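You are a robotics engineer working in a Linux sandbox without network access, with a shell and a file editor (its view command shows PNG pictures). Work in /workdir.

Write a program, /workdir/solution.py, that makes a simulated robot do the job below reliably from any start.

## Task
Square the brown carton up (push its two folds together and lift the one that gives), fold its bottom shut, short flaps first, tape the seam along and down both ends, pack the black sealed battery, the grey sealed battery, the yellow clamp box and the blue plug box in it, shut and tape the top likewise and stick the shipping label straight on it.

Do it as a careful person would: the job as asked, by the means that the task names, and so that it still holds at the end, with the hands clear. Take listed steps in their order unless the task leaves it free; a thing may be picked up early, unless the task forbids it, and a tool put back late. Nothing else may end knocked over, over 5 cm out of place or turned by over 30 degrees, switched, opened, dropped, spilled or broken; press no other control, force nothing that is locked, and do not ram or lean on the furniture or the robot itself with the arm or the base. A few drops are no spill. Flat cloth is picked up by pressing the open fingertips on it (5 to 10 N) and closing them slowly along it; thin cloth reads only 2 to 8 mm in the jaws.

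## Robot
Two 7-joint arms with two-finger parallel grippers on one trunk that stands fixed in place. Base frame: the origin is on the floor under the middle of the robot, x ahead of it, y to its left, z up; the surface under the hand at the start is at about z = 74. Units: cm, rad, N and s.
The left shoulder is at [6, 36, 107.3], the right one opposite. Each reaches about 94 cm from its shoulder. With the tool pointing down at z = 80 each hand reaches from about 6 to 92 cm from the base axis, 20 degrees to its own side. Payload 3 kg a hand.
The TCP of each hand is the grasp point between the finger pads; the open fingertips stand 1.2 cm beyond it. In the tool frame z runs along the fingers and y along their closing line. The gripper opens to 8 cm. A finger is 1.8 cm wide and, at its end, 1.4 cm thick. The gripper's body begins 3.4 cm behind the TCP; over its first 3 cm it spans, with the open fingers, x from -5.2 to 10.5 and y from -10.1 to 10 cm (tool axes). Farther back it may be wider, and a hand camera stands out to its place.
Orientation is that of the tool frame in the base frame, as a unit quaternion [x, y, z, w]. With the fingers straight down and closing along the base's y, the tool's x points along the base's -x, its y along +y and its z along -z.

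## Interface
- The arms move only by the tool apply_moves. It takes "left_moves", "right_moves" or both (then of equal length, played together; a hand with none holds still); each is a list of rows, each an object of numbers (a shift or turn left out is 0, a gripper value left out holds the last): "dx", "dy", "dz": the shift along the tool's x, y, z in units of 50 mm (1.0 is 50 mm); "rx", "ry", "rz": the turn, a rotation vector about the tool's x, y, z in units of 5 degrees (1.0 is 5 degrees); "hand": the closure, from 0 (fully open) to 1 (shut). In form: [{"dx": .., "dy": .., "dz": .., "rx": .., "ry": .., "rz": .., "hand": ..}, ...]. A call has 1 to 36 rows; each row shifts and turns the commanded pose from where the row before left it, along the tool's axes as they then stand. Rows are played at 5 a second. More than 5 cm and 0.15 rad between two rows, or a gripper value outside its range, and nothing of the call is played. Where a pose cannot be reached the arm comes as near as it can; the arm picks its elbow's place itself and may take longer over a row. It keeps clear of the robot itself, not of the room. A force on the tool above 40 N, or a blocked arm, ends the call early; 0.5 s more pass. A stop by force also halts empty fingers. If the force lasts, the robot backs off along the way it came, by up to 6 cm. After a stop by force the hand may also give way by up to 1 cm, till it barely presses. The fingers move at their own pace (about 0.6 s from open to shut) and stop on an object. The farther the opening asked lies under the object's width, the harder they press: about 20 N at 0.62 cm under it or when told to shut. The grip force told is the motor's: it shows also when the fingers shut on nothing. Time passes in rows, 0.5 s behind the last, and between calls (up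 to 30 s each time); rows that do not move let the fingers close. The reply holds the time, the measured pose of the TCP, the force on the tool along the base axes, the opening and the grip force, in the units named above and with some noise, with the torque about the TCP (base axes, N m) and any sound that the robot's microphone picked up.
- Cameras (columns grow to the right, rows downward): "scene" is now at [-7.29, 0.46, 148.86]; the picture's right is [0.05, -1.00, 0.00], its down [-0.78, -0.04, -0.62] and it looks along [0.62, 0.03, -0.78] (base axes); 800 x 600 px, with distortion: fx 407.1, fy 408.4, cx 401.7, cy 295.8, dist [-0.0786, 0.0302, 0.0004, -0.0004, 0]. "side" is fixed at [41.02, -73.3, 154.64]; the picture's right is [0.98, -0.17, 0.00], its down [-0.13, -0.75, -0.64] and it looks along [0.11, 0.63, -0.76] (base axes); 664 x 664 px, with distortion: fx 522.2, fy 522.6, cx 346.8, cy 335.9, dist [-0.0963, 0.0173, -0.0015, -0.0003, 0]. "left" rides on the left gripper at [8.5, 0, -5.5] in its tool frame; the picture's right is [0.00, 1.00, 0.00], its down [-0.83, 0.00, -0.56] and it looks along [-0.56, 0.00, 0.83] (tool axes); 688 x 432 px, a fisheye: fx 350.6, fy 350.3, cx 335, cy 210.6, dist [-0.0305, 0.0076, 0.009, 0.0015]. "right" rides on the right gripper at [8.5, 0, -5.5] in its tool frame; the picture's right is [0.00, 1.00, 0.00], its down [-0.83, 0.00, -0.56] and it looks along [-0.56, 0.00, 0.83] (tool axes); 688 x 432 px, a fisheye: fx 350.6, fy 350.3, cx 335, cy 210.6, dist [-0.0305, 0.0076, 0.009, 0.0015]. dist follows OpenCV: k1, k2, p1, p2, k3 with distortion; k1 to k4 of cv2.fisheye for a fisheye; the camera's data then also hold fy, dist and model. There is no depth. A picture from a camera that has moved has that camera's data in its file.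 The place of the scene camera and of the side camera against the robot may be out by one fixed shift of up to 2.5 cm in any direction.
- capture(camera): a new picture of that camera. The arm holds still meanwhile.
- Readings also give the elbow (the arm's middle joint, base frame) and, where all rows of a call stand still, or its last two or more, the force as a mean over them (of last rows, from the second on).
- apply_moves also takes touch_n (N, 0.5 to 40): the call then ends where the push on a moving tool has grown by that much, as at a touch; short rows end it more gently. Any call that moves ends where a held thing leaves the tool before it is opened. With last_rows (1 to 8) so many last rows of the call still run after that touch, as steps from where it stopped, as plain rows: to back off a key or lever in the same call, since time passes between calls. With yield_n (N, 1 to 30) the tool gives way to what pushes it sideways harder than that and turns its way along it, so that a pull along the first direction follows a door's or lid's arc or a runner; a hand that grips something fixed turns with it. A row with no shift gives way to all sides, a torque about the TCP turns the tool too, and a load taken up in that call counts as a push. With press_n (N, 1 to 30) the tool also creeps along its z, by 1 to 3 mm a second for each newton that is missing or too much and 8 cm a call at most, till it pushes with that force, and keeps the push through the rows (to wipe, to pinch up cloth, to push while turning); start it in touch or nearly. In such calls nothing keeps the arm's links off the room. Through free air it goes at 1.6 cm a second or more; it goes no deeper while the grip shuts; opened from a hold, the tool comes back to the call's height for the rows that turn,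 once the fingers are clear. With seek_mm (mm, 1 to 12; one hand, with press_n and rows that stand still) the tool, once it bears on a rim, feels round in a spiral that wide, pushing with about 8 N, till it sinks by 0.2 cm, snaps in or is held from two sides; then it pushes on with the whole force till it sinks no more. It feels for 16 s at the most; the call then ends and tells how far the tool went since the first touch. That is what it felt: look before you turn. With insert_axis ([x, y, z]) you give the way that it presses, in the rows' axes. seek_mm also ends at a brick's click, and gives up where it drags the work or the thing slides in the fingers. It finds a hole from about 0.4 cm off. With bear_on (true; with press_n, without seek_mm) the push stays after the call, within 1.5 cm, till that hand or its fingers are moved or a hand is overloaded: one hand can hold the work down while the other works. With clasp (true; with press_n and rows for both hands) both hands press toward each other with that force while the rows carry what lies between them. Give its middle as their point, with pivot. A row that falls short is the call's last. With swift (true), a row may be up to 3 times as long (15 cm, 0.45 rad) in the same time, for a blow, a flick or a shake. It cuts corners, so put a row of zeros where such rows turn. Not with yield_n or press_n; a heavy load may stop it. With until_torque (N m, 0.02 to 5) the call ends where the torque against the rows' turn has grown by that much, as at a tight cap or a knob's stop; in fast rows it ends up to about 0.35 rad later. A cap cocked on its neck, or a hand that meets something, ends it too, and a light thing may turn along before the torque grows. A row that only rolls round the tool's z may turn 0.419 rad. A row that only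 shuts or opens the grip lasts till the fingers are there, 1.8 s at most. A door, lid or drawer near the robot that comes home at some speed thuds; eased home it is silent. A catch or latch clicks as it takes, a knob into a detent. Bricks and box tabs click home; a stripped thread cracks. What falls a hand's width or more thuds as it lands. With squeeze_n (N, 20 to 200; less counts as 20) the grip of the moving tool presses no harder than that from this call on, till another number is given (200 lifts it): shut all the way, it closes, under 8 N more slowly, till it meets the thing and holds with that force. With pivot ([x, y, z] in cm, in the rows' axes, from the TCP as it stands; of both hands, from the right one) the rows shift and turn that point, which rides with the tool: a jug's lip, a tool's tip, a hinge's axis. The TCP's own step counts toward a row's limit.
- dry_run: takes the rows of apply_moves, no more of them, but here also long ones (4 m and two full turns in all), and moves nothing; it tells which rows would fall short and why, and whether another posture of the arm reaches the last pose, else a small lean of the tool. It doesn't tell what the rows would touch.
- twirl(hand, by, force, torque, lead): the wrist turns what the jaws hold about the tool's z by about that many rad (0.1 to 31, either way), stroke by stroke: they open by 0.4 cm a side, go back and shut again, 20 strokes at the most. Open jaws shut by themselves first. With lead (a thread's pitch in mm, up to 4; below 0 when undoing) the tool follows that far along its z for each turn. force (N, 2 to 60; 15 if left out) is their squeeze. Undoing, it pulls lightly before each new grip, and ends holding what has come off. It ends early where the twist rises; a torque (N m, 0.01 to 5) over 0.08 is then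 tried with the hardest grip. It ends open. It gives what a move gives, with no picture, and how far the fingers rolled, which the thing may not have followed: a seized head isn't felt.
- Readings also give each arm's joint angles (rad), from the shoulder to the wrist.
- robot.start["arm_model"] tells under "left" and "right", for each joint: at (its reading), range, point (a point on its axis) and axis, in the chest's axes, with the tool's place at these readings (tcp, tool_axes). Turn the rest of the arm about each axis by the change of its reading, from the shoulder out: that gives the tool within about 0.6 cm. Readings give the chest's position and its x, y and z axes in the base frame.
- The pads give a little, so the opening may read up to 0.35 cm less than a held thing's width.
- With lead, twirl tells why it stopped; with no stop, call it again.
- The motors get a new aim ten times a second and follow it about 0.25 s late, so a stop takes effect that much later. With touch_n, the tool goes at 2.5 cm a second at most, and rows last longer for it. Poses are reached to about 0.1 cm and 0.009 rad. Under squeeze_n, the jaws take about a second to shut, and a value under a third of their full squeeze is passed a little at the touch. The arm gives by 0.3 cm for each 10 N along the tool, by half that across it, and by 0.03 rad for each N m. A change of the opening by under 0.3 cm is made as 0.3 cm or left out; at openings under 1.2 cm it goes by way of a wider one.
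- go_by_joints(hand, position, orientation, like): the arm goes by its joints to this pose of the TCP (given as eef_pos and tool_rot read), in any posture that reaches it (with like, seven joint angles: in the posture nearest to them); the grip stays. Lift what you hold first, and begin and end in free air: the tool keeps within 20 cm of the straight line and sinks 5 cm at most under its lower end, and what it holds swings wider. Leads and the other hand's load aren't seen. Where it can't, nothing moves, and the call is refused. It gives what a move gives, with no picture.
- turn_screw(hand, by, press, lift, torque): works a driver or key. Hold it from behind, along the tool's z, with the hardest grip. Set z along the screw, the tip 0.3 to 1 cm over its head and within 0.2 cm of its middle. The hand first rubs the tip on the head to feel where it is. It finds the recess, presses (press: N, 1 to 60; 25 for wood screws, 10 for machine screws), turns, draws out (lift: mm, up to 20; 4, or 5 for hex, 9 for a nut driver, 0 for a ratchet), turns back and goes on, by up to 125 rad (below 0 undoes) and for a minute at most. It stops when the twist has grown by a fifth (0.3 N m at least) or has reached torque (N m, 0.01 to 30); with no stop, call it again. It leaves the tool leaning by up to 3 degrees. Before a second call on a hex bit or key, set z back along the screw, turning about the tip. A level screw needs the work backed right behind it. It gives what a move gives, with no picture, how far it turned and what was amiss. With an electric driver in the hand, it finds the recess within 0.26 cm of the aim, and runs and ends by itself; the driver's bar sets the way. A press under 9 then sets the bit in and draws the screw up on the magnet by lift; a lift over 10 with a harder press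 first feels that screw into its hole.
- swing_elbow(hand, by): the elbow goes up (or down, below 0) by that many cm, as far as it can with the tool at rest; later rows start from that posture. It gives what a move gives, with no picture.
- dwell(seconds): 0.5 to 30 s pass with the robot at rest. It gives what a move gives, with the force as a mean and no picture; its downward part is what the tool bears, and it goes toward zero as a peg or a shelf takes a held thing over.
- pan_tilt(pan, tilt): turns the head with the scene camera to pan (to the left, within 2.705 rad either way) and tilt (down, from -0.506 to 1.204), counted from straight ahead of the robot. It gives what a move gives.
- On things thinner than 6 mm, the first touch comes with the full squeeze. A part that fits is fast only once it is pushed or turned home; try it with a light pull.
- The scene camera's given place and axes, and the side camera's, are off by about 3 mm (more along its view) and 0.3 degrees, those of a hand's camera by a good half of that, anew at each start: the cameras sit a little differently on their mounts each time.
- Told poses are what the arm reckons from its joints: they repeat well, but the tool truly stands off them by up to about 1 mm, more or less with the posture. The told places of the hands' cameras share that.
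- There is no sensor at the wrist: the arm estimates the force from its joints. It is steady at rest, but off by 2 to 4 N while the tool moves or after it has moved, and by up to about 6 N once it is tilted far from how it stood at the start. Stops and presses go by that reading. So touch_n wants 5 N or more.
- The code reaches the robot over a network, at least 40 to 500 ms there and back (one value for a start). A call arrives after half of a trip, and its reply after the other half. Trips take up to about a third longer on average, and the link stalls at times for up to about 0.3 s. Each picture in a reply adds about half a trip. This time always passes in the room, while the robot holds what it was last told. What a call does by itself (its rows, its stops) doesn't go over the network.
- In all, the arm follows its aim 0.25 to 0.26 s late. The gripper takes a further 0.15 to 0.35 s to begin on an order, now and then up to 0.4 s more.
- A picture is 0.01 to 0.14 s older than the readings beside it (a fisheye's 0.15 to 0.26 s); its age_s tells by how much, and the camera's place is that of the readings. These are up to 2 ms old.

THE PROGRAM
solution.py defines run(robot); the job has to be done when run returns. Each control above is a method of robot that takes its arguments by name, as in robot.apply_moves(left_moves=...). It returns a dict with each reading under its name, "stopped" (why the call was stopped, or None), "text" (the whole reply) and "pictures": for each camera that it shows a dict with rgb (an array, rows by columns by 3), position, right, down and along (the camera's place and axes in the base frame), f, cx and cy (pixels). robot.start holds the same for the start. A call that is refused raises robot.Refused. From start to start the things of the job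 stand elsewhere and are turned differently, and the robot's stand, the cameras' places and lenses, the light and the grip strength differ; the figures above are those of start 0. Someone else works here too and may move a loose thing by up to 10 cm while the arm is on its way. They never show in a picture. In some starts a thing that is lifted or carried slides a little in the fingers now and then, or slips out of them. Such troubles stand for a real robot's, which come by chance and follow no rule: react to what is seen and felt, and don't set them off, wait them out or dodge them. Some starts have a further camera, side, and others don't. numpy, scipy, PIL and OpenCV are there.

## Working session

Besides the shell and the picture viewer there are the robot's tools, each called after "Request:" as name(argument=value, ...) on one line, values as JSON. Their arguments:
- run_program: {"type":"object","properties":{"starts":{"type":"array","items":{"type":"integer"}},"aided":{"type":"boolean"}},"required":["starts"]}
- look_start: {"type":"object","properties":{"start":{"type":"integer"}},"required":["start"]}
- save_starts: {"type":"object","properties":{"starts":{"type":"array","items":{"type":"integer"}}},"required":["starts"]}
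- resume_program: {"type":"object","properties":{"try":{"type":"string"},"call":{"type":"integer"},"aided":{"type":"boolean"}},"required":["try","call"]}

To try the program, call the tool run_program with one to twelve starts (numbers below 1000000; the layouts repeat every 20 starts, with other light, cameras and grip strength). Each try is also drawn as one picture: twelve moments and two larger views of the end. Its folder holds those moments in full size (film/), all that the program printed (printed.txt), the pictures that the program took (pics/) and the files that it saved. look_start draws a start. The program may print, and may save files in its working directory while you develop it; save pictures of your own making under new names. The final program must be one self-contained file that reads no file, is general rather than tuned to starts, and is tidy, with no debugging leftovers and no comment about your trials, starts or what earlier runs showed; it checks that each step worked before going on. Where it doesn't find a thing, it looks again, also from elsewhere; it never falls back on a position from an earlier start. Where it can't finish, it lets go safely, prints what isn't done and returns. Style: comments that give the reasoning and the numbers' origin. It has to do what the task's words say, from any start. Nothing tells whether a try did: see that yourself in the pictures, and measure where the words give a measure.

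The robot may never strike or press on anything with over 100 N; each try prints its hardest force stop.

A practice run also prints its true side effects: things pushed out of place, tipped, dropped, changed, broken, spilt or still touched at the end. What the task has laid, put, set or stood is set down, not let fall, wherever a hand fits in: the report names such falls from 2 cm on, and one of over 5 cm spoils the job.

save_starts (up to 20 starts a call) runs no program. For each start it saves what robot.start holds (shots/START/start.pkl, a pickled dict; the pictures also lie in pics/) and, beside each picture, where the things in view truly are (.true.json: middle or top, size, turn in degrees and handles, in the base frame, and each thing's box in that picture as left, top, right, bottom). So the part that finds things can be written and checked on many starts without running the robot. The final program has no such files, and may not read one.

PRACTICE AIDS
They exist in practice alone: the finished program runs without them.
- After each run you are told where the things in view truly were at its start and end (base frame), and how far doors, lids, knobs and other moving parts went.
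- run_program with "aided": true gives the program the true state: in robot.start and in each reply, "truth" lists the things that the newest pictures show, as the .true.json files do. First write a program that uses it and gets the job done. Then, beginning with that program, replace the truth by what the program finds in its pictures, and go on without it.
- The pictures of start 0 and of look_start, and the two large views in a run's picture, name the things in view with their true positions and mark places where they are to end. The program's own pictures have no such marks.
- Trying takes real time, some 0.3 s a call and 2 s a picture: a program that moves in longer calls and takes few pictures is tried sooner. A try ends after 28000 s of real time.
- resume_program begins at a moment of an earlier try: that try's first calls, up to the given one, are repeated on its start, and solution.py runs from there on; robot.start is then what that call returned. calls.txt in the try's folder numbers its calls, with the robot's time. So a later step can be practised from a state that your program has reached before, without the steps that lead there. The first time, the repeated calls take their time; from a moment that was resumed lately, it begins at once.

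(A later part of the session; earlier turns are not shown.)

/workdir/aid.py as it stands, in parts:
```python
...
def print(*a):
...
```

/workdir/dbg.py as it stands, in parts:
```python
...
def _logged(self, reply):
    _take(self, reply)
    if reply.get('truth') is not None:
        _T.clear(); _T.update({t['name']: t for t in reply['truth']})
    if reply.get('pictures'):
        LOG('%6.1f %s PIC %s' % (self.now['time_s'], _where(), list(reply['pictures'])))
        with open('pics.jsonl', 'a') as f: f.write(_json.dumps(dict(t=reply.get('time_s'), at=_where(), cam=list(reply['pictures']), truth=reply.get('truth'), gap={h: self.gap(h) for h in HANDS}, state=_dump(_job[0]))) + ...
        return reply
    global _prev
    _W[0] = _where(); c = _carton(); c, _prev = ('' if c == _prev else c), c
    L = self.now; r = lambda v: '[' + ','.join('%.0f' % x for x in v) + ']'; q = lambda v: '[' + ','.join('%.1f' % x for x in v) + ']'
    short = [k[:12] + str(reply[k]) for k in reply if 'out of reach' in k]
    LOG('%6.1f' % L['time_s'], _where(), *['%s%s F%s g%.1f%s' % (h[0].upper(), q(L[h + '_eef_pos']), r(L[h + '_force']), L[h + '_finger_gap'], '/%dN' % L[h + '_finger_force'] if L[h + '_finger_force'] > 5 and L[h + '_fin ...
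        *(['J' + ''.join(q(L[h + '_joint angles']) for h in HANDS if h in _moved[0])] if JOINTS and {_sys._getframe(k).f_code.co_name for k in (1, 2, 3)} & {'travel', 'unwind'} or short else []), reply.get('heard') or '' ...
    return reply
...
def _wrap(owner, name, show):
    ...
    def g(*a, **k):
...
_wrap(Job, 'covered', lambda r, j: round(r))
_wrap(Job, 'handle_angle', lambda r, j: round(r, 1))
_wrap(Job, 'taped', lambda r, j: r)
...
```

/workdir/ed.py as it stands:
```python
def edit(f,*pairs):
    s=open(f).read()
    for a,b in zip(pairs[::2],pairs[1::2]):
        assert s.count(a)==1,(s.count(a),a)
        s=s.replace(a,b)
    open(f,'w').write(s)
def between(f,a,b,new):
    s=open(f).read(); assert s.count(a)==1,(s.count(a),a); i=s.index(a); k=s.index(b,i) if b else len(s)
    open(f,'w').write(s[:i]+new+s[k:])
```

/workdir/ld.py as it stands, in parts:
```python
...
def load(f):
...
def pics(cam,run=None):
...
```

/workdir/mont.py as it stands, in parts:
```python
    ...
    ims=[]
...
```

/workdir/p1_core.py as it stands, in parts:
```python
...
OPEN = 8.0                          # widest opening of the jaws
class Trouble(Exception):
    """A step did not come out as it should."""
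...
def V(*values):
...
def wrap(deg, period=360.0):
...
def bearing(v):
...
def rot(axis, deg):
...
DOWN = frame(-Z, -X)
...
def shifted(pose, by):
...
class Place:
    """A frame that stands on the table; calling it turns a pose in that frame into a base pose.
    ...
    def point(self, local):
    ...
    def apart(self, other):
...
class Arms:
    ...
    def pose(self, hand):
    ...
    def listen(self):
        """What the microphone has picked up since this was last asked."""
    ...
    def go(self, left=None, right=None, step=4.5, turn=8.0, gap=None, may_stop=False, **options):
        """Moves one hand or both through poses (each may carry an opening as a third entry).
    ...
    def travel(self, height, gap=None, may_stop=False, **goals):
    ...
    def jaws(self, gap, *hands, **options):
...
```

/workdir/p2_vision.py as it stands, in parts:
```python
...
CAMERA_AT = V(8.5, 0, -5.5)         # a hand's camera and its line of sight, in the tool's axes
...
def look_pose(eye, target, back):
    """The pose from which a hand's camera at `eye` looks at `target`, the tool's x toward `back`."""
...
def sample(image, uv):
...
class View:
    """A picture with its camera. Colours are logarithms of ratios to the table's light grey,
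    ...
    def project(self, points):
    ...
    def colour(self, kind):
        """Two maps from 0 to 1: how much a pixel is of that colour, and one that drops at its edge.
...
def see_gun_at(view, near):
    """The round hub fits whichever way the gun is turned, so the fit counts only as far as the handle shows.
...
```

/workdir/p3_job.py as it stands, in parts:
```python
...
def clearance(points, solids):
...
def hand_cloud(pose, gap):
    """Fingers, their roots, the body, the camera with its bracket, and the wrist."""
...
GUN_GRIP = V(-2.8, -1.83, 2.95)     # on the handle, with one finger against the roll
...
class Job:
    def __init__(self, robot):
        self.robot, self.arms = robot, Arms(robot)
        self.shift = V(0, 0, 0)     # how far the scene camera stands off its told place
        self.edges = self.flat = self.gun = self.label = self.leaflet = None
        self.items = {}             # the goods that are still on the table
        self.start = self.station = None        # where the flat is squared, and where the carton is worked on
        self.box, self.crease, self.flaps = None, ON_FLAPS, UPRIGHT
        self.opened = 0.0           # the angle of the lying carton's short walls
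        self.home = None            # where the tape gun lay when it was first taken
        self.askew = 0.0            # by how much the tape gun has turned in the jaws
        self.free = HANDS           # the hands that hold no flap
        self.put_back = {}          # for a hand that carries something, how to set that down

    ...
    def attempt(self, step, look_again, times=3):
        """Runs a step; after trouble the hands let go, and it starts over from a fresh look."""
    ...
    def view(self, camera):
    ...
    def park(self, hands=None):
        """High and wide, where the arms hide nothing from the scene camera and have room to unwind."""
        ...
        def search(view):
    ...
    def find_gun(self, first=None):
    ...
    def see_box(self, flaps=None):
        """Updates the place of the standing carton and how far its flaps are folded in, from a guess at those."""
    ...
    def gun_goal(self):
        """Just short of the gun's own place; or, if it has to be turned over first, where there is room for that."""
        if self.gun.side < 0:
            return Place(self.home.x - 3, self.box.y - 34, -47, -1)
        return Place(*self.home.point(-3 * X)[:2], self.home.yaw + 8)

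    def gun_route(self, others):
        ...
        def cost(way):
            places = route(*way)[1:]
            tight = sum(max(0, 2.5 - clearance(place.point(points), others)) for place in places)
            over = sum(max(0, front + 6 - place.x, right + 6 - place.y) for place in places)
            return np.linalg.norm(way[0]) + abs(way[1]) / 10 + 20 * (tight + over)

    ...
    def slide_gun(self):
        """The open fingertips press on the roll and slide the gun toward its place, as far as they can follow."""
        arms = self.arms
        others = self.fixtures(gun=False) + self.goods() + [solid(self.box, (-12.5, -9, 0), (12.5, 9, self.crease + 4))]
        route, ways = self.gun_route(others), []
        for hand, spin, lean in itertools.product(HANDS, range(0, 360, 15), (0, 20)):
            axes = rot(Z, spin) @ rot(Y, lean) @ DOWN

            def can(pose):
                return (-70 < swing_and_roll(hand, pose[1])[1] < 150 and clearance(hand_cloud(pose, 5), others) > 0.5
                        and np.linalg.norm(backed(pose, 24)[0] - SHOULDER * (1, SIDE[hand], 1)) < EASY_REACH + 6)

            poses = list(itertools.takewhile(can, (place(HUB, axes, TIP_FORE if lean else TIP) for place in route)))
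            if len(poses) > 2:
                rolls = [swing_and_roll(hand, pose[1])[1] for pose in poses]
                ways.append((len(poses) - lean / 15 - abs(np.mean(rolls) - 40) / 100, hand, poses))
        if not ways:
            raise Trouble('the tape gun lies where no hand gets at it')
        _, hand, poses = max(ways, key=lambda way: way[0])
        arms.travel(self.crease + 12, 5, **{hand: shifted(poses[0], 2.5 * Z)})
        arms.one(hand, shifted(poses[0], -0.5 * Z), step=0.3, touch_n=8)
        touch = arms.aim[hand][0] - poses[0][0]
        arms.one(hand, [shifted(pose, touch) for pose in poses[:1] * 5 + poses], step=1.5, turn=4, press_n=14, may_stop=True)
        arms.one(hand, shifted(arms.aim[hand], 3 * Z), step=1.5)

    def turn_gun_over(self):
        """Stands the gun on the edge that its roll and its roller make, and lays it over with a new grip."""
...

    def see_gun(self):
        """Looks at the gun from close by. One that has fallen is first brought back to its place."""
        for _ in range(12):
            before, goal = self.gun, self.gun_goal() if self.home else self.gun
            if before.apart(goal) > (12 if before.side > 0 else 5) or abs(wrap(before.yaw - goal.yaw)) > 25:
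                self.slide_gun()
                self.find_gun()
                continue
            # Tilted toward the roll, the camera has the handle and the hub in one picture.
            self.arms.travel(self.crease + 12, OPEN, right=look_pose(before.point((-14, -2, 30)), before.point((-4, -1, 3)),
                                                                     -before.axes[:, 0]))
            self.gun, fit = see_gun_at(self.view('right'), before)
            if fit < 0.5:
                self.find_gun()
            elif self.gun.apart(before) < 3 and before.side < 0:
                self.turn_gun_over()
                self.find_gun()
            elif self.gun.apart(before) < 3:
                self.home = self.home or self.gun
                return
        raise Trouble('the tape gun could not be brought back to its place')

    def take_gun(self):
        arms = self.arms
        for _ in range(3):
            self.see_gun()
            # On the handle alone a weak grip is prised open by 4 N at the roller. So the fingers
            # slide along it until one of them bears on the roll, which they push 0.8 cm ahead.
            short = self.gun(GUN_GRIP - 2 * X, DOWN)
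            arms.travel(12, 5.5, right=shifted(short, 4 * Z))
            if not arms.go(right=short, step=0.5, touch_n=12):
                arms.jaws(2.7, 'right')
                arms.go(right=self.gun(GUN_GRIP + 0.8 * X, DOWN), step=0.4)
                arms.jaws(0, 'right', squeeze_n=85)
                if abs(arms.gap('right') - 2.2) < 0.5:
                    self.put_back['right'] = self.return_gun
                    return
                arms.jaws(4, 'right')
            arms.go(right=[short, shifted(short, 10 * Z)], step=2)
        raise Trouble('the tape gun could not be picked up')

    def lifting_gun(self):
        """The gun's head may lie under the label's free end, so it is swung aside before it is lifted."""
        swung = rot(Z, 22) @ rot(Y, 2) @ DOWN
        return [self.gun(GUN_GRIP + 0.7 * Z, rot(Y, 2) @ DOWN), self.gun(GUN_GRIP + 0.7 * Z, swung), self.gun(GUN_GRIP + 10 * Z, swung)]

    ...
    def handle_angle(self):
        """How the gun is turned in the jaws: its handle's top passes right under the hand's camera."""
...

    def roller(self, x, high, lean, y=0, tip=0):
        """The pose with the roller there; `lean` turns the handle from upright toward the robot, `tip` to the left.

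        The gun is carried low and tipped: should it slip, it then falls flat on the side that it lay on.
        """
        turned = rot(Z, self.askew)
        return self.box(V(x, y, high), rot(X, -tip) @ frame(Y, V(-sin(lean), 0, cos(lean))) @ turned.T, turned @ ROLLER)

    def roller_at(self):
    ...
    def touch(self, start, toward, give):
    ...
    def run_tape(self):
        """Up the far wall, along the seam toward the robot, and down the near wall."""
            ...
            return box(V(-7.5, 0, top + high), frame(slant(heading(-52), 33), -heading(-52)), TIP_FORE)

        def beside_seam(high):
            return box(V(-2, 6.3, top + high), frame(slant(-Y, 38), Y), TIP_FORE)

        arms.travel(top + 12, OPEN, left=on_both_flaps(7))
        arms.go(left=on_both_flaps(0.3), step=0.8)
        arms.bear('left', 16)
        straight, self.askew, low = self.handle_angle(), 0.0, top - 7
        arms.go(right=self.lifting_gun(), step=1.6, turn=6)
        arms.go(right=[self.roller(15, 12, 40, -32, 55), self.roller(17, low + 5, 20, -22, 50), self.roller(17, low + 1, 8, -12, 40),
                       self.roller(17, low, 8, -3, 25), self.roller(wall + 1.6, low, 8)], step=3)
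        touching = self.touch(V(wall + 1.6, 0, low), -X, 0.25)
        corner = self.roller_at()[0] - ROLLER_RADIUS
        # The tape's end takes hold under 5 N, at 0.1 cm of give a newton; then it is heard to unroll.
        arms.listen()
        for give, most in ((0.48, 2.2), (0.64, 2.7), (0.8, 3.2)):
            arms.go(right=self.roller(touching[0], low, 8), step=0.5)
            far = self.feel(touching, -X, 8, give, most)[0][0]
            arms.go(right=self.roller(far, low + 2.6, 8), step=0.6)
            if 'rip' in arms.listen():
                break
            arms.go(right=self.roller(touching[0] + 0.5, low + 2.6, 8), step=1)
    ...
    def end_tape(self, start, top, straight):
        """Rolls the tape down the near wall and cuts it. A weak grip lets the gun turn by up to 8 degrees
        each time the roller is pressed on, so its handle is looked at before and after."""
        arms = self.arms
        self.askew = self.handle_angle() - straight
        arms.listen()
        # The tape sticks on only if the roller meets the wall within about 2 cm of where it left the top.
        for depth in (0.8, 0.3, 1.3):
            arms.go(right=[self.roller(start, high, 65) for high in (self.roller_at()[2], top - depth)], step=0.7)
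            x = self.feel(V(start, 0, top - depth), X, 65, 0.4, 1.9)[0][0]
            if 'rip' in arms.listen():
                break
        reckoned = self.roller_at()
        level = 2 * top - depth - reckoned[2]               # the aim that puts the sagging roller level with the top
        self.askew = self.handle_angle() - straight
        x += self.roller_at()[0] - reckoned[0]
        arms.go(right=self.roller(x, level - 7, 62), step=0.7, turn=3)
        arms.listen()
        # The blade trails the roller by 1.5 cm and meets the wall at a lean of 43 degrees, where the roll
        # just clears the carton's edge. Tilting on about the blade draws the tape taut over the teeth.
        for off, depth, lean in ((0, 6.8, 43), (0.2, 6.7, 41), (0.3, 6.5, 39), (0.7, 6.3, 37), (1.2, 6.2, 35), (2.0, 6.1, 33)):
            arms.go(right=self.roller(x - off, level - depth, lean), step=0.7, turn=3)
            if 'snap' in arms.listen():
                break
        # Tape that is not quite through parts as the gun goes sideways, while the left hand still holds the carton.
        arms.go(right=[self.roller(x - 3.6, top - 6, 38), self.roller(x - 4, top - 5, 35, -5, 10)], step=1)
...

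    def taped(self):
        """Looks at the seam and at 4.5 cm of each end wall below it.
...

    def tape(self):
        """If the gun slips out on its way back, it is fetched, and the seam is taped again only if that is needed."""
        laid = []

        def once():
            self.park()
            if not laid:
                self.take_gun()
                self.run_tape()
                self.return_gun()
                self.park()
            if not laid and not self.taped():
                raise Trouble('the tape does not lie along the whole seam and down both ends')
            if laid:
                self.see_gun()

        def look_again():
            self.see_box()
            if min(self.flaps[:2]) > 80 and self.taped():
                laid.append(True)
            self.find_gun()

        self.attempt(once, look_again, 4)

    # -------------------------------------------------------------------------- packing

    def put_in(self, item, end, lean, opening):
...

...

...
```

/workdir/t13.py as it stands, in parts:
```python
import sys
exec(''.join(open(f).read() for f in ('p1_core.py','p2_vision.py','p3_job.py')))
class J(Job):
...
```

```bash
cd /workdir && ./lq 091 150 | grep -E "1286" | cut -c1-120
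```

```text
 407.8 experiment:1286 R[43.1,-24.3,80.6] F[5,-5,12] g7.0 G[39.9,-23.9,76.9]/-19/t0
 428.1 experiment:1286 R[48.0,-31.1,80.6] F[1,-0,-1] g7.0 G[44.8,-33.4,76.9]/26/t0  !! row 29 (right hand): the force on
 444.1 experiment:1286 R[43.2,-24.2,80.6] F[3,-4,14] g7.0 G[39.4,-23.4,76.9]/-21/t0
 464.3 experiment:1286 R[47.8,-31.1,80.6] F[-3,4,13] g6.9 G[44.4,-33.1,76.9]/27/t0
 479.5 experiment:1286 R[43.3,-24.3,80.6] F[4,-6,13] g8.0 G[39.4,-23.5,76.9]/-20/t0
 499.2 experiment:1286 R[47.9,-31.1,80.6] F[1,2,12] g8.0 G[44.9,-33.9,76.9]/28/t0
 517.0 experiment:1286 R[43.1,-24.2,80.6] F[2,-3,11] g8.0 G[39.3,-23.5,76.9]/-20/t0
 531.4 experiment:1286 R[43.5,-23.8,80.6] F[0,-0,1] g8.0   !! row 2 (right hand): the force on the tool passed its limit
 553.0 experiment:1286 R[47.3,-29.8,80.6] F[0,-1,-1] g6.2 G[43.5,-31.3,76.9]/15/t0  !! row 27 (right hand): the force on
 569.0 experiment:1286 R[43.2,-24.3,80.6] F[5,-5,16] g6.2 G[39.1,-23.7,76.9]/-19/t0
```

```bash
cd /workdir && python3 - <<'E'
import glob,re
for d in sorted(glob.glob('runs/07*')+glob.glob('runs/088*')):
    last=None
    for l in open(d+'/log.txt'):
        m=re.search(r'Gh\[([-\d.]+),([-\d.]+),([-\d.]+)\]',l)
        if 'take_gun' in l: last=None; continue
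        if m:
            v=[float(x) for x in m.groups()]
            if last and abs(v[0]-last[0])>0.25 and ':902' not in l: print(d[5:],l.split()[0],l.split()[1],last,'->',v, re.search(r'g\d\.\d(/\d+N)? (?!R)',l).group(0))
            last=v
E
python3 - <<'E'
import json
for r in ('088_start36',):
    for k,l in enumerate(open('/workdir/runs/%s/pics.jsonl'%r)):
        p=json.loads(l)
        if 'handle' in p['at']: print(k,p['t'],p['at'])
E
ls runs/088_start36/pics | sed -n 1,200p | tr '\n' ' ' | cut -c1-900
```

```text
071_start3 390.2 run_tape:719 [0.1, 0.2, 0.1] -> [-0.3, -0.1, 0.1] g2.2/23N 
072_start0 414.8 run_tape:796 [0.0, 0.3, -0.0] -> [-0.3, -0.1, 0.1] g2.2/20N 
072_start2 403.9 run_tape:796 [0.1, 0.2, 0.1] -> [-0.3, -0.1, 0.2] g2.2/21N 
072_start2 481.2 return_gun:729 [-0.4, -0.6, -0.0] -> [-0.1, -0.1, 0.1] g2.2/20N 
072_start2 902.0 run_tape:796 [0.1, 0.3, 0.2] -> [-0.3, -0.0, 0.1] g2.2/20N 
072_start2 980.6 return_gun:729 [-0.5, -0.7, 0.1] -> [-0.1, -0.1, 0.1] g2.2/20N 
072_start3 404.9 run_tape:796 [0.0, 0.2, 0.1] -> [-0.3, -0.1, 0.1] g2.2/23N 
072_start3 888.0 run_tape:796 [0.0, 0.2, 0.1] -> [-0.3, -0.2, 0.1] g2.2/24N 
072_start4 468.1 run_tape:818 [-0.1, -0.1, 0.1] -> [-26.6, -4.4, 1.8] g0.0 
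073_start3 404.0 run_tape:799 [0.1, 0.1, 0.0] -> [-0.2, -0.1, 0.1] g2.2/24N 
074_start3 403.1 run_tape:811 [0.0, 0.1, 0.1] -> [-0.3, -0.1, 0.2] g2.2/23N 
075_start0 408.8 run_tape:811 [0.0, 0.3, 0.0] -> [-0.3, -0.1, 0.1] g2.2/20N 
075_start0 702.5 run_tape:811 [0.0, 0.3, 0.1] -> [-0.4, -0.0, 0.1] g2.2/20N 
075_start10 399.2 run_tape:811 [-0.0, 0.2, 0.1] -> [-0.4, -0.1, 0.2] g2.2/21N 
075_start10 544.5 run_tape:811 [-0.1, 0.2, 0.1] -> [-0.4, -0.2, 0.1] g2.2/21N 
075_start7 872.9 run_tape:811 [0.0, 0.2, 0.2] -> [-0.3, -0.1, 0.3] g2.2/22N 
075_start9 391.1 run_tape:811 [0.0, 0.2, 0.2] -> [-0.3, -0.1, 0.2] g2.2/21N 
075_start9 896.2 run_tape:811 [0.1, 0.3, 0.2] -> [-0.3, -0.1, 0.3] g2.2/21N 
075_start9 1005.4 run_tape:811 [0.1, 0.2, 0.1] -> [-0.3, -0.1, 0.2] g2.2/20N 
079_start13 377.4 run_tape:895 [0.1, 0.2, 0.1] -> [-0.2, -0.0, 0.2] g2.2/25N 
079_start13 545.6 run_tape:895 [-0.0, 0.2, 0.0] -> [-0.3, -0.1, 0.1] g2.2/25N 
079_start13 1075.8 run_tape:895 [0.1, 0.2, 0.1] -> [-0.2, -0.1, 0.2] g2.2/25N 
088_start24 380.4 return_gun:823 [-0.8, -0.1, 1.3] -> [-1.1, -0.1, 0.2] g2.2/22N 
088_start24 561.4 return_gun:823 [-0.9, -0.0, 1.3] -> [-1.2, -0.1, 0.1] g2.2/22N 
088_start24 650.6 return_gun:823 [-0.9, -0.1, 1.4] -> [-1.3, -0.1, 0.1] g2.2/21N 
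088_start34 480.4 return_gun:822 [-1.2, -0.1, 0.1] -> [-0.8, -0.1, 1.4] g2.2/21N 
088_start34 483.6 return_gun:823 [-0.8, -0.1, 1.4] -> [-1.2, -0.1, 0.2] g2.2/21N 
088_start36 422.2 return_gun:822 [-0.8, -0.1, 0.1] -> [-11.9, -3.9, 5.1] g2.4/32N 
088_start36 425.1 return_gun:823 [-11.9, -3.9, 5.1] -> [-12.3, 2.0, -0.1] g2.3/31N 
088_start39 663.6 return_gun:823 [-0.3, -0.2, 0.1] -> [0.6, -2.3, 4.9] g0.0 
22 None handle_ang:831
32 None handle_ang:831
37 None handle_ang:831
42 None handle_ang:831
000_left.json 000_left.png 000_right.json 000_right.png 000_scene.json 000_scene.png 000_side.json 000_side.png 003_scene.json 003_scene.png 005_left.json 005_left.png 006_right.json 006_right.png 010_left.json 010_left.png 020_left.json 020_left.png 023_left.json 023_left.png 038_left.json 038_left.png 054_left.json 054_left.png 069_left.json 069_left.png 084_left.json 084_left.png 085_right.json 085_right.png 094_left.json 094_left.png 095_right.json 095_right.png 110_left.json 110_left.png 111_right.json 111_right.png 127_left.json 127_left.png 128_right.json 128_right.png 144_left.json 144_left.png 145_right.json 145_right.png 175_left.json 175_left.png 176_right.json 176_right.png 181_right.json 181_right.png 191_right.json 191_right.png 245_left.json 245_left.png 246_right.json 246_right.png 248_scene.json 248_scene.png 255_scene.json 255_scene.png 262_scene.json 262_scene.png 269_
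```

```bash
cd /workdir && ls runs/088_start37/pics/*right.png | tail -12; grep -n "handle_ang.*PIC" runs/088_start37/log.txt; awk '$4=="capture"' runs/088_start37/calls.txt | tail -9; awk '/=== STEP 4/{p=1} p' runs/088_start37/log.txt | tail -32 | sed -E 's/ [fkrl][bt]=-?[0-9]+//g; s/ +$//; s/B\[[^ ]* //' | cut -c1-260 | grep -B7 -A3 "out of\|ourow" | head -24
```

```text
runs/088_start37/pics/167_right.png
runs/088_start37/pics/221_right.png
runs/088_start37/pics/226_right.png
runs/088_start37/pics/236_right.png
runs/088_start37/pics/284_right.png
runs/088_start37/pics/289_right.png
runs/088_start37/pics/298_right.png
runs/088_start37/pics/351_right.png
runs/088_start37/pics/356_right.png
runs/088_start37/pics/365_right.png
runs/088_start37/pics/395_right.png
runs/088_start37/pics/400_right.png
163: 314.8 handle_ang:831 PIC ['right']
238: 406.2 handle_ang:831 PIC ['right']
308: 495.7 handle_ang:831 PIC ['right']
382: 586.6 handle_ang:831 PIC ['right']
415: 636.8 handle_ang:831 PIC ['right']
422: 640.7 handle_ang:831 PIC ['right']
250 480.0 s capture
259 495.8 s capture
308 564.3 s capture
309 564.4 s capture
311 567.3 s capture
314 571.1 s capture
323 586.7 s capture
351 636.9 s capture
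356 640.7 s capture
 647.7 end_tape:943 R[27.9,11.4,102.2] F[2,3,-10] g2.2/35N
 648.5 end_tape:943 R[28.0,11.4,102.5] F[2,2,-10] g2.2/35N
 649.3 end_tape:943 R[27.7,11.5,102.9] F[2,2,-8] g2.2/35N
 651.3 end_tape:947 R[24.9,9.5,103.1] F[1,2,-10] g2.2/34N
 653.4 end_tape:948 R[30.3,-0.6,95.3] F[1,2,-6] g2.2/34N  snap
 655.4 run_tape:920 L[48.0,26.9,101.7] F[-1,0,1] g8.0 Gh[-0.1,-0.1,0.1]/-45/t40
 657.6 return_gun:822 R[39.4,-14.0,91.1] F[0,1,-6] g2.2/35N Gh[-0.1,-0.1,0.1]/-17/t24 J[-0.7,0.6,1.3,2.2,2.9,-0.6,-2.1]   right hand orow 7 (row 7: joint 5, 6 at its end (1 is at the shoulder); short by 1.5 cm and 0.07 rad)
FAILED Trouble('a pose is out of reach') ['go:2072', 'tape:1795', 'attempt:914', 'once:1782', 'return_gun:1628', 'go:1998', 'go:243']
TROUBLE Trouble('a pose is out of reach') ['once:976', 'return_gun:822', 'go:1192', 'go:-563']
 658.4 let_go:96 L[48.0,26.9,101.7] F[-1,1,1] g8.0 R[39.4,-14.0,91.1] F[0,1,-6] g2.2/34N B[49.5,8.8,92.1]/175
 659.7 let_go:97 L[48.3,30.6,106.4] F[-1,-2,-1] g8.0
 662.3 park:121 L[42.0,42.0,110.1] F[-1,-2,-0] g8.0  J[-0.1,-0.6,-0.1,2.6,-0.1,1.2,-0.9]
```

```bash
cd /workdir && python3 mont.py v/a.png 2 1376 runs/088_start37/pics/298_right.png runs/088_start37/pics/351_right.png runs/088_start37/pics/356_right.png runs/088_start37/pics/289_right.png; ls runs/088_start37/pics/*right.png | wc -l; grep -n "capture" runs/088_start37/calls.txt | tail -12 | head -4
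```

```text
21
244:244 473.3 s capture
245:245 473.4 s capture
247:247 476.2 s capture
250:250 480.0 s capture
```

View /workdir/v/a.png

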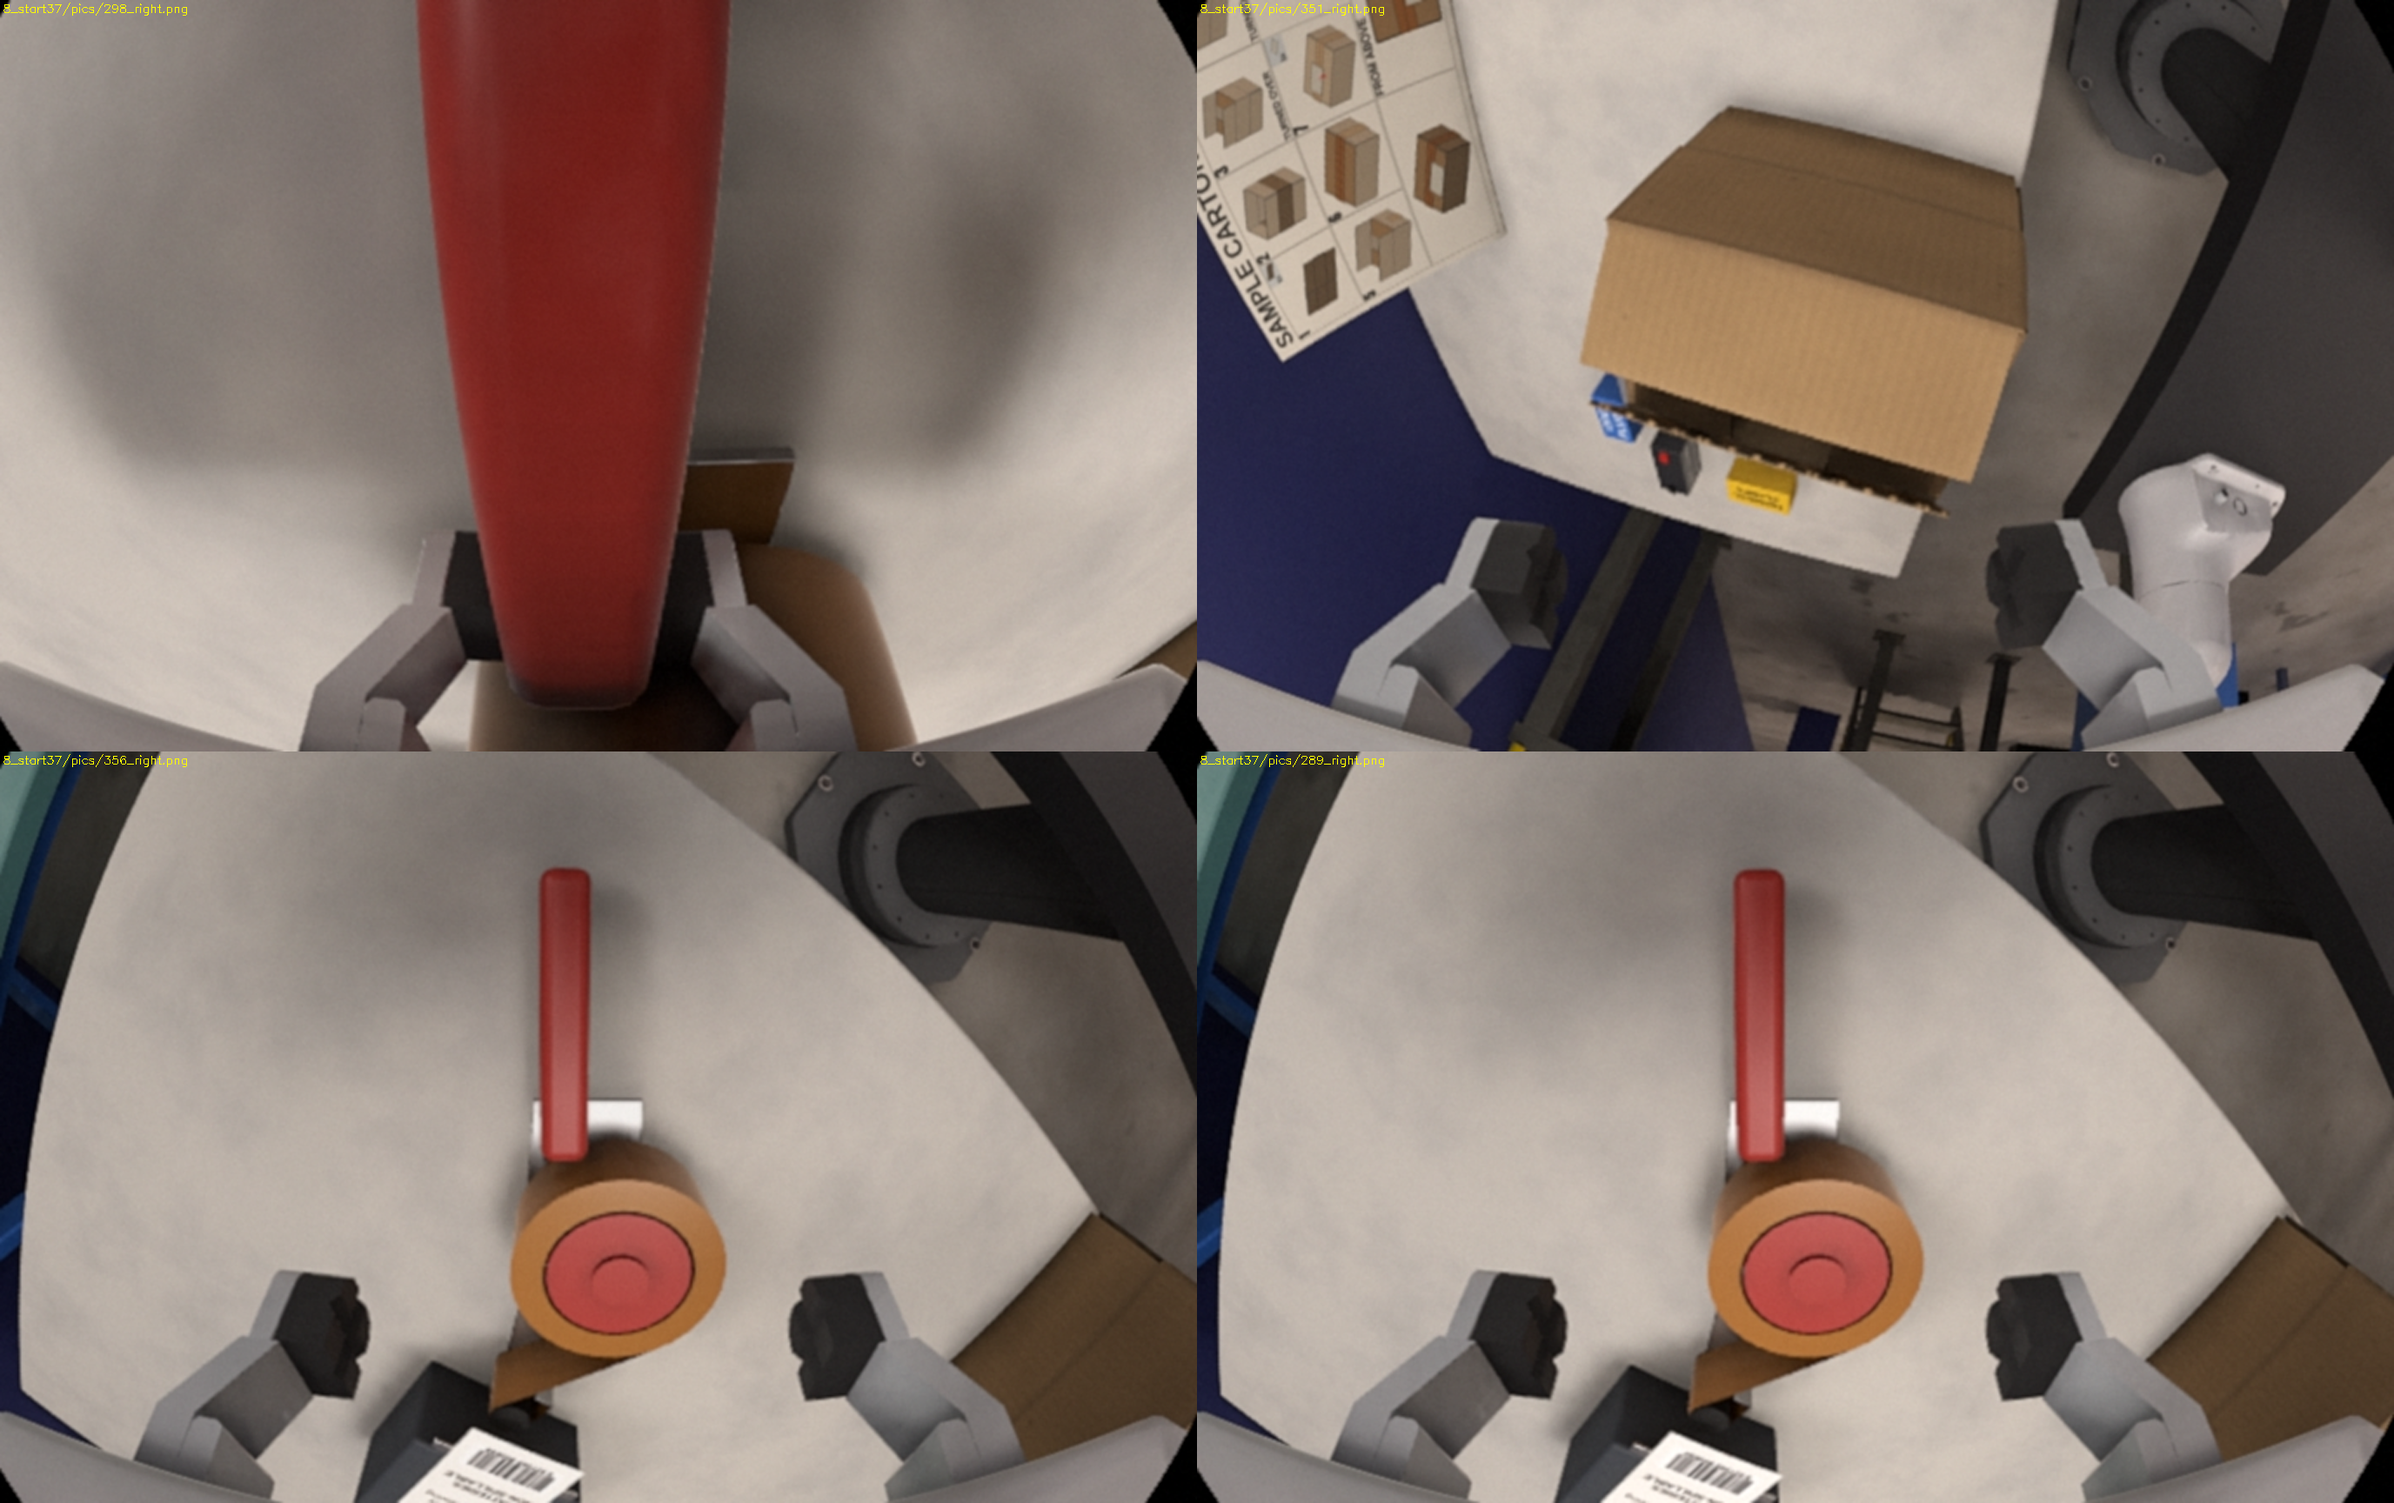

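```bash
cd /workdir && cat > e1.py <<'E'
from ed import *
f='p3_job.py'
between(f,"    def lifting_gun(self):","    def roller(self,",'''    def lifting_gun(self, slid=0.0):
        """The gun's head may lie under the label's free end, so it is swung aside before it is lifted."""
        grip, swung = GUN_GRIP - slid * X, rot(Z, 22) @ rot(Y, 2) @ DOWN
        return [self.gun(grip + 0.7 * Z, rot(Y, 2) @ DOWN), self.gun(grip + 0.7 * Z, swung), self.gun(grip + 10 * Z, swung)]

    def return_gun(self):
        arms, (_, y, high) = self.arms, self.roller_at()
        self.gun = self.home
        over = shifted(arms.aim['right'], max(0, self.crease + 5 - high) * Z)
        way = [over, shifted(over, -(y + 24) * Y)] if y > -12 else []
        arms.go(right=way + [self.roller(-2, 12, 50, -28, 60)], step=3.5)
        slid = max(0.0, self.gun_in_hand()[1] - 0.5)
        arms.go(right=self.lifting_gun(slid)[-1], step=3.5)
        arms.go(right=self.lifting_gun(slid)[::-1], step=1.6, turn=6)
        grip = GUN_GRIP - slid * X
        arms.go(right=self.gun(grip, DOWN), step=0.3, touch_n=10)
        arms.jaws(3.6, 'right')
        self.put_back.pop('right', None)
        arms.go(right=[self.gun(grip + by, DOWN) for by in (-1.2 * X, -1.2 * X + 12 * Z)], step=2.5)

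    def gun_in_hand(self):
        """By how much the gun is turned in the jaws, and how far it has slid out of them.

        The handle's top passes right under the hand's camera, which sees it from 8.3 cm ahead of the
        fingers to 2.3 behind. It is 13 cm long and ends 0.7 behind them when it is held as it should be.
        """
        view, (position, axes) = self.view('right'), self.arms.pose('right')
        xs, ys = np.arange(-2.3, 8.3, 0.1), np.arange(-3.5, 3.5, 0.05)
        red = sample(view.colour('red')[0], view.project(position + [[axes @ (x, y, -1.45) for y in ys] for x in xs]))
        handle = xs[red.sum(1) > 15]
        if not len(handle):
            raise Trouble('the tape gun is not seen in the fingers')
        slid = 12.3 - handle[-1] if handle[-1] < 8 else 2.7 if handle[0] < -2.25 else -0.7 - handle[0]
        outer = red[xs > 5.5].sum(0) + 1e-6
        return bearing((7, outer @ ys / outer.sum())), slid

''')
edit(f,"straight, self.askew, low = self.handle_angle(), 0.0, top - 7","straight, self.askew, low = self.gun_in_hand()[0], 0.0, top - 7",
"""        self.askew = self.handle_angle() - straight
        arms.listen()""","""        self.askew = self.gun_in_hand()[0] - straight
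        arms.listen()""",
"self.askew = self.handle_angle() - straight\n        x +=","self.askew = self.gun_in_hand()[0] - straight\n        x +=",
"""        touching = self.touch(V(wall + 1.6, 0, low), -X, 0.25)
""","""        if self.gun_in_hand()[1] > 0.8:
            raise Trouble('the tape gun has slid in the fingers')
        touching = self.touch(V(wall + 1.6, 0, low), -X, 0.25)
""",
"at 0.1 cm of give a newton; then it is heard to unroll.","at 0.1 cm of give a newton. It is then heard to unroll, every 2 cm.",
"clearance(hand_cloud(pose, 5), others) > 0.5","clearance(hand_cloud(pose, 7), others) > 0.5",
"arms.travel(self.crease + 12, 5, **{hand: shifted(poses[0], 2.5 * Z)})","arms.travel(self.crease + 12, 7, **{hand: shifted(poses[0], 2.5 * Z)})",
"tight = sum(max(0, 2.5 - clearance(place.point(points), others)) for place in places)","tight = sum(max(0, 2.5 - clearance(place.point(points), others))**2 / 4 for place in places)",
"abs(way[1]) / 10 + 20","abs(way[1]) / 3 + 20",
"for _ in range(12):\n            before, goal","for _ in range(16):\n            before, goal")
edit('dbg.py',"_wrap(Job, 'handle_angle', lambda r, j: round(r, 1))","_wrap(Job, 'gun_in_hand', lambda r, j: np.round(r, 1))",
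"& {'travel', 'unwind'} or short","& {'travel', 'unwind', 'run_tape', 'end_tape', 'return_gun'} or short")
E
PYTHONPATH=. python3 e1.py && cat > t17.py <<'E'
import json,glob,sys,numpy as np
from PIL import Image
exec(''.join(open(f).read() for f in ('p1_core.py','p2_vision.py','p3_job.py')))
def pics(d):
    fs=sorted(glob.glob(d+'/pics/*.png')); fs=[f for f in fs if not f.split('/')[-1].startswith('000')]
    P=[json.loads(l) for l in open(d+'/pics.jsonl')]
    return list(zip(fs,P))
if __name__=='__main__':
  for d in sorted(glob.glob('runs/079*')+glob.glob('runs/088*')+glob.glob('runs/075*')):
    out=[]
    for f,p in pics(d):
        if 'handle_ang' not in p['at']: continue
        data=json.load(open(f[:-3]+'json')); data['rgb']=np.array(Image.open(f).convert('RGB'))
        C=np.array([data['right'],data['down'],data['along']]).T; Ct=np.array([[0,1,0],[-.8268,0,-.5625],[-.5625,0,.8268]]).T
        axes=C@Ct.T; pos=np.array(data['position'])-axes@CAMERA_AT
        class A: pose=lambda s,h:(pos,axes)
        j=Job.__new__(Job); j.arms=A(); j.view=lambda c:View(data,hand=(axes,2.2))
        out.append('%.1f/%.1f'%j.gun_in_hand())
    print(d[5:],*out)
E
python3 t17.py
```

```text
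075_start0 0.5/2.7 5.1/0.2 0.5/2.7 4.5/0.2 0.5/1.2 4.8/0.3
075_start10 -1.2/2.7 4.6/0.7 -1.2/2.7 2.6/0.7
075_start11 0.7/2.7 0.9/-0.3 0.6/2.7 0.8/-0.1
075_start7 0.5/2.7 4.2/0.4 0.4/2.7 4.1/0.1
075_start8 -0.7/2.7 -0.6/0.3 -0.7/2.7 -0.6/-0.1
075_start9 1.6/0.9 5.7/0.4 1.5/1.1 1.6/1.5
079_start12 -0.4/0.2 -0.0/0.2
079_start13 -0.7/2.7 0.1/-0.7 -0.7/1.0 -0.1/-0.1 -0.7/0.3 -0.4/-0.6
079_start14
079_start15 -1.1/-0.5 0.0/-0.5 -1.2/-0.6 -0.9/-0.7
079_start18 0.1/-0.0 0.3/-0.1 0.0/0.1 0.4/-0.0 0.1/-0.0 0.2/-0.2
079_start5 -0.5/2.7 -0.4/-0.4 -0.4/2.7 -0.2/-0.1
088_start24 0.0/-0.0 -0.0/0.3 0.2/0.2 -0.0/0.3
088_start32 1.4/-0.0 1.4/0.1 1.3/-0.4 1.5/-0.4 1.5/-0.4 1.4/-0.0
088_start34 -0.1/0.9 -0.2/0.6 -0.2/1.0 -0.1/0.5
088_start36 -0.4/2.7 -0.4/0.3 -0.3/2.7 -0.4/1.4
088_start37 -0.6/-0.1 -0.6/0.1 -0.6/0.1 -0.6/-0.1 -0.4/-0.0 -0.2/-0.1
088_start39 -1.0/-0.6 -1.1/-0.4 -1.0/-0.7 -1.1/-0.4
```

```bash
cd /workdir && cat > e1.py <<'E'
from ed import *
f='p3_job.py'
between(f,"    def gun_in_hand(self):","    def roller(self,",'''    def gun_in_hand(self):
        """By how much the gun is turned in the jaws, and how far it has slid out of them.

        The handle's top passes right under the hand's camera. It reaches 12.3 cm out of the fingers
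        when it is held as it should be, and its end comes into the picture at 8.3.
        """
        view, (position, axes) = self.view('right'), self.arms.pose('right')
        xs, ys = np.arange(0, 8.3, 0.1), np.arange(-3.5, 3.5, 0.05)
        red = sample(view.colour('red')[0], view.project(position + [[axes @ (x, y, -1.45) for y in ys] for x in xs]))
        handle = xs[red.sum(1) > 15]
        if not len(handle):
            raise Trouble('the tape gun is not seen in the fingers')
        outer = red[xs > 5.7].sum(0) + 1e-6
        return bearing((7, outer @ ys / outer.sum())), 12.3 - handle[-1] if handle[-1] < 8 else 0.0

''')
edit(f,"slid = max(0.0, self.gun_in_hand()[1] - 0.5)","slid = self.gun_in_hand()[1]",
"if self.gun_in_hand()[1] > 0.8:","if self.gun_in_hand()[1]:",
"return Place(*self.home.point(-3 * X)[:2], self.home.yaw + 8)","return Place(*self.home.point(-2 * X)[:2], self.home.yaw + 6)")
between(f,"    def see_gun(self):","    def take_gun(self):",'''    def see_gun(self, slack=12):
        """Looks at the gun from close by. One that has fallen is first brought back to within `slack` of its place."""
        def astray():
            goal, most = (self.home, slack) if self.gun.side > 0 else (self.gun_goal(), 5)
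            return self.gun.apart(goal) > most or abs(wrap(self.gun.yaw - goal.yaw)) > 20

        for _ in range(16):
            before = self.gun
            if self.home and astray():
                self.slide_gun()
                self.find_gun()
                continue
            # Tilted toward the roll, the camera has the handle and the hub in one picture.
            self.arms.travel(self.crease + 12, OPEN, right=look_pose(before.point((-14, -2, 30)), before.point((-4, -1, 3)),
                                                                     -before.axes[:, 0]))
            self.gun, fit = see_gun_at(self.view('right'), before)
            if fit < 0.5:
                self.find_gun()
            elif self.gun.apart(before) < 3 and before.side < 0:
                self.turn_gun_over()
                self.find_gun()
            elif self.gun.apart(before) < 3:
                self.home = self.home or self.gun
                if not astray():
                    return
        raise Trouble('the tape gun could not be brought back to its place')

''')
between(f,"    def tape(self):","    # -------------------------------------------------------------------------- packing",'''    def tape(self):
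        """If the gun slips out on its way back, it is fetched, and the seam is taped again only if that is needed."""
        self.home, laid = None, False

        def once():
            self.park()
            if not laid:
                self.take_gun()
                self.run_tape()
                self.return_gun()
            self.see_gun(3.5)
            self.park()
            if not laid and not self.taped():
                raise Trouble('the tape does not lie along the whole seam and down both ends')

        def look_again():
            nonlocal laid
            self.see_box()
            laid = min(self.flaps[:2]) > 80 and self.taped()
            self.find_gun()

        self.attempt(once, look_again, 5)

''')
edit(f,"self.home = None            # where the tape gun lay when it was first taken","self.home = None            # where the tape gun lay before it was taken")
E
PYTHONPATH=. python3 e1.py && python3 t17.py | tail -8 && ./mk last=4 088_start37 4
```

```text
079_start18 0.1/0.0 0.3/0.0 0.1/0.0 0.4/0.0 0.1/0.0 0.2/0.0
079_start5 -0.5/0.0 -0.4/0.0 -0.4/0.0 -0.2/0.0
088_start24 0.0/0.0 -0.0/0.0 0.2/0.0 -0.0/0.0
088_start32 1.4/0.0 1.4/0.0 1.4/0.0 1.5/0.0 1.5/0.0 1.4/0.0
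088_start34 -0.1/0.0 -0.2/0.0 -0.2/0.0 -0.1/0.0
088_start36 -0.4/0.0 -0.4/0.0 -0.3/0.0 -0.4/0.0
088_start37 -0.6/0.0 -0.6/0.0 -0.6/0.0 -0.6/0.0 -0.4/0.0 -0.2/0.0
088_start39 -1.0/0.0 -1.1/0.0 -1.0/0.0 -1.1/0.0
try 088_start37 call 119
```

Request:
resume_program(try="088_start37", call=119, aided=true)

```text
start 37: the program ran to its end; ended at 406 s after 67 calls; force stops 0; side effects: none; picture: runs/092_start37/film.png
truly, at the start (base frame, cm): brown carton middle [58.0, 8.5, 74.2], turned -90.0 degrees; black sealed battery middle [62.9, 36.3, 76.9], turned -64.0 degrees; brown carton inside top [53.5, 8.5, 82.8], turned -90.0 degrees; grey sealed battery middle [57.7, 46.6, 76.9], turned 5.0 degrees; yellow clamp box middle [77.5, 18.4, 76.0], turned 23.0 degrees; blue plug box middle [76.4, 39.7, 76.2], turned -89.0 degrees; shipping label middle [75.5, -30.0, 81.5], turned -90.0 degrees; brown carton back bottom flap middle [48.6, -8.5, 75.2], turned to 0.0 degrees (shut 90.0, open 0.0); brown carton right bottom flap middle [49.0, -12.0, 74.5], turned to -0.0 degrees (shut 90.0, open 0.0); brown carton left bottom flap middle [49.0, 12.0, 74.9], turned to 0.0 degrees (shut 90.0, open 0.0); brown carton front bottom flap middle [48.6, 8.5, 74.2], turned to 0.0 degrees (shut 90.0, open 0.0); brown carton back wall middle [58.0, -8.5, 75.2], turned to 178.0 degrees (shut 90.0, open 0.0); brown carton left wall middle [58.0, 12.0, 74.9], turned to 2.0 degrees (shut 90.0, open 0.0); brown carton right wall middle [58.0, -12.0, 74.5], turned to 2.0 degrees (shut 90.0, open 0.0); brown carton back top flap middle [67.4, -8.5, 75.2], turned to 0.0 degrees (shut 90.0, open 0.0); brown carton left top flap middle [67.0, 12.0, 74.9], turned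 to 0.0 degrees (shut 90.0, open 0.0)
truly, at the end (base frame, cm): brown carton middle [51.8, 15.6, 87.6], turned -180.0 degrees; black sealed battery middle [69.1, 46.9, 76.9], turned -90.0 degrees; brown carton inside top [51.8, 6.9, 92.1], turned -180.0 degrees; grey sealed battery middle [72.1, 30.9, 76.9], turned -90.0 degrees; yellow clamp box middle [57.3, 49.0, 76.0], turned 0.0 degrees; blue plug box middle [76.4, 39.7, 76.2], turned -89.0 degrees; shipping label middle [75.5, -30.0, 81.5], turned -90.0 degrees; brown carton front bottom flap middle [51.8, 11.2, 92.7], turned to 90.3 degrees (shut 90.0, open 0.0); red tape gun middle [54.9, -35.6, 76.9], turned 34.0 degrees; brown carton right bottom flap middle [43.8, 6.8, 92.3], turned to 90.0 degrees (shut 90.0, open 0.0); brown carton right wall middle [39.5, 6.8, 87.6], turned to 88.9 degrees (shut 90.0, open 0.0); brown carton front top flap middle [51.8, 15.6, 78.3], turned to -0.7 degrees (shut 90.0, open 0.0); brown carton left bottom flap middle [59.5, 7.0, 92.3], turned to 90.0 degrees (shut 90.0, open 0.0); brown carton back bottom flap middle [51.5, 2.5, 92.7], turned to 90.2 degrees (shut 90.0, open 0.0)
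truly, parts that move: brown carton back bottom flap turns from 90 (shut) to 0 (open) degrees: 0 at the start, -63.2 to 90.3 on the way, 90.2 at the end; brown carton right bottom flap turns from 90 (shut) to 0 (open) degrees: -0 at the start, -0 to 114.5 on the way, 90 at the end; brown carton left bottom flap turns from 90 (shut) to 0 (open) degrees: 0 at the start, 0 to 115.4 on the way, 90 at the end; brown carton front bottom flap turns from 90 (shut) to 0 (open) degrees: 0 at the start, -0.4 to 90.3 on the way, 90.3 at the end; brown carton back wall turns from 90 (shut) to 0 (open) degrees: 178 at the start, 45 to 178 on the way, 91.1 at the end; brown carton left wall turns from 90 (shut) to 0 (open) degrees: 2 at the start, 2 to 135 on the way, 88.9 at the end; brown carton right wall turns from 90 (shut) to 0 (open) degrees: 2 at the start, 2 to 135 on the way, 88.9 at the end; brown carton back top flap turns from 90 (shut) to 0 (open) degrees: 0 at the start, -0.5 to 2 on the way, 2 at the end
```

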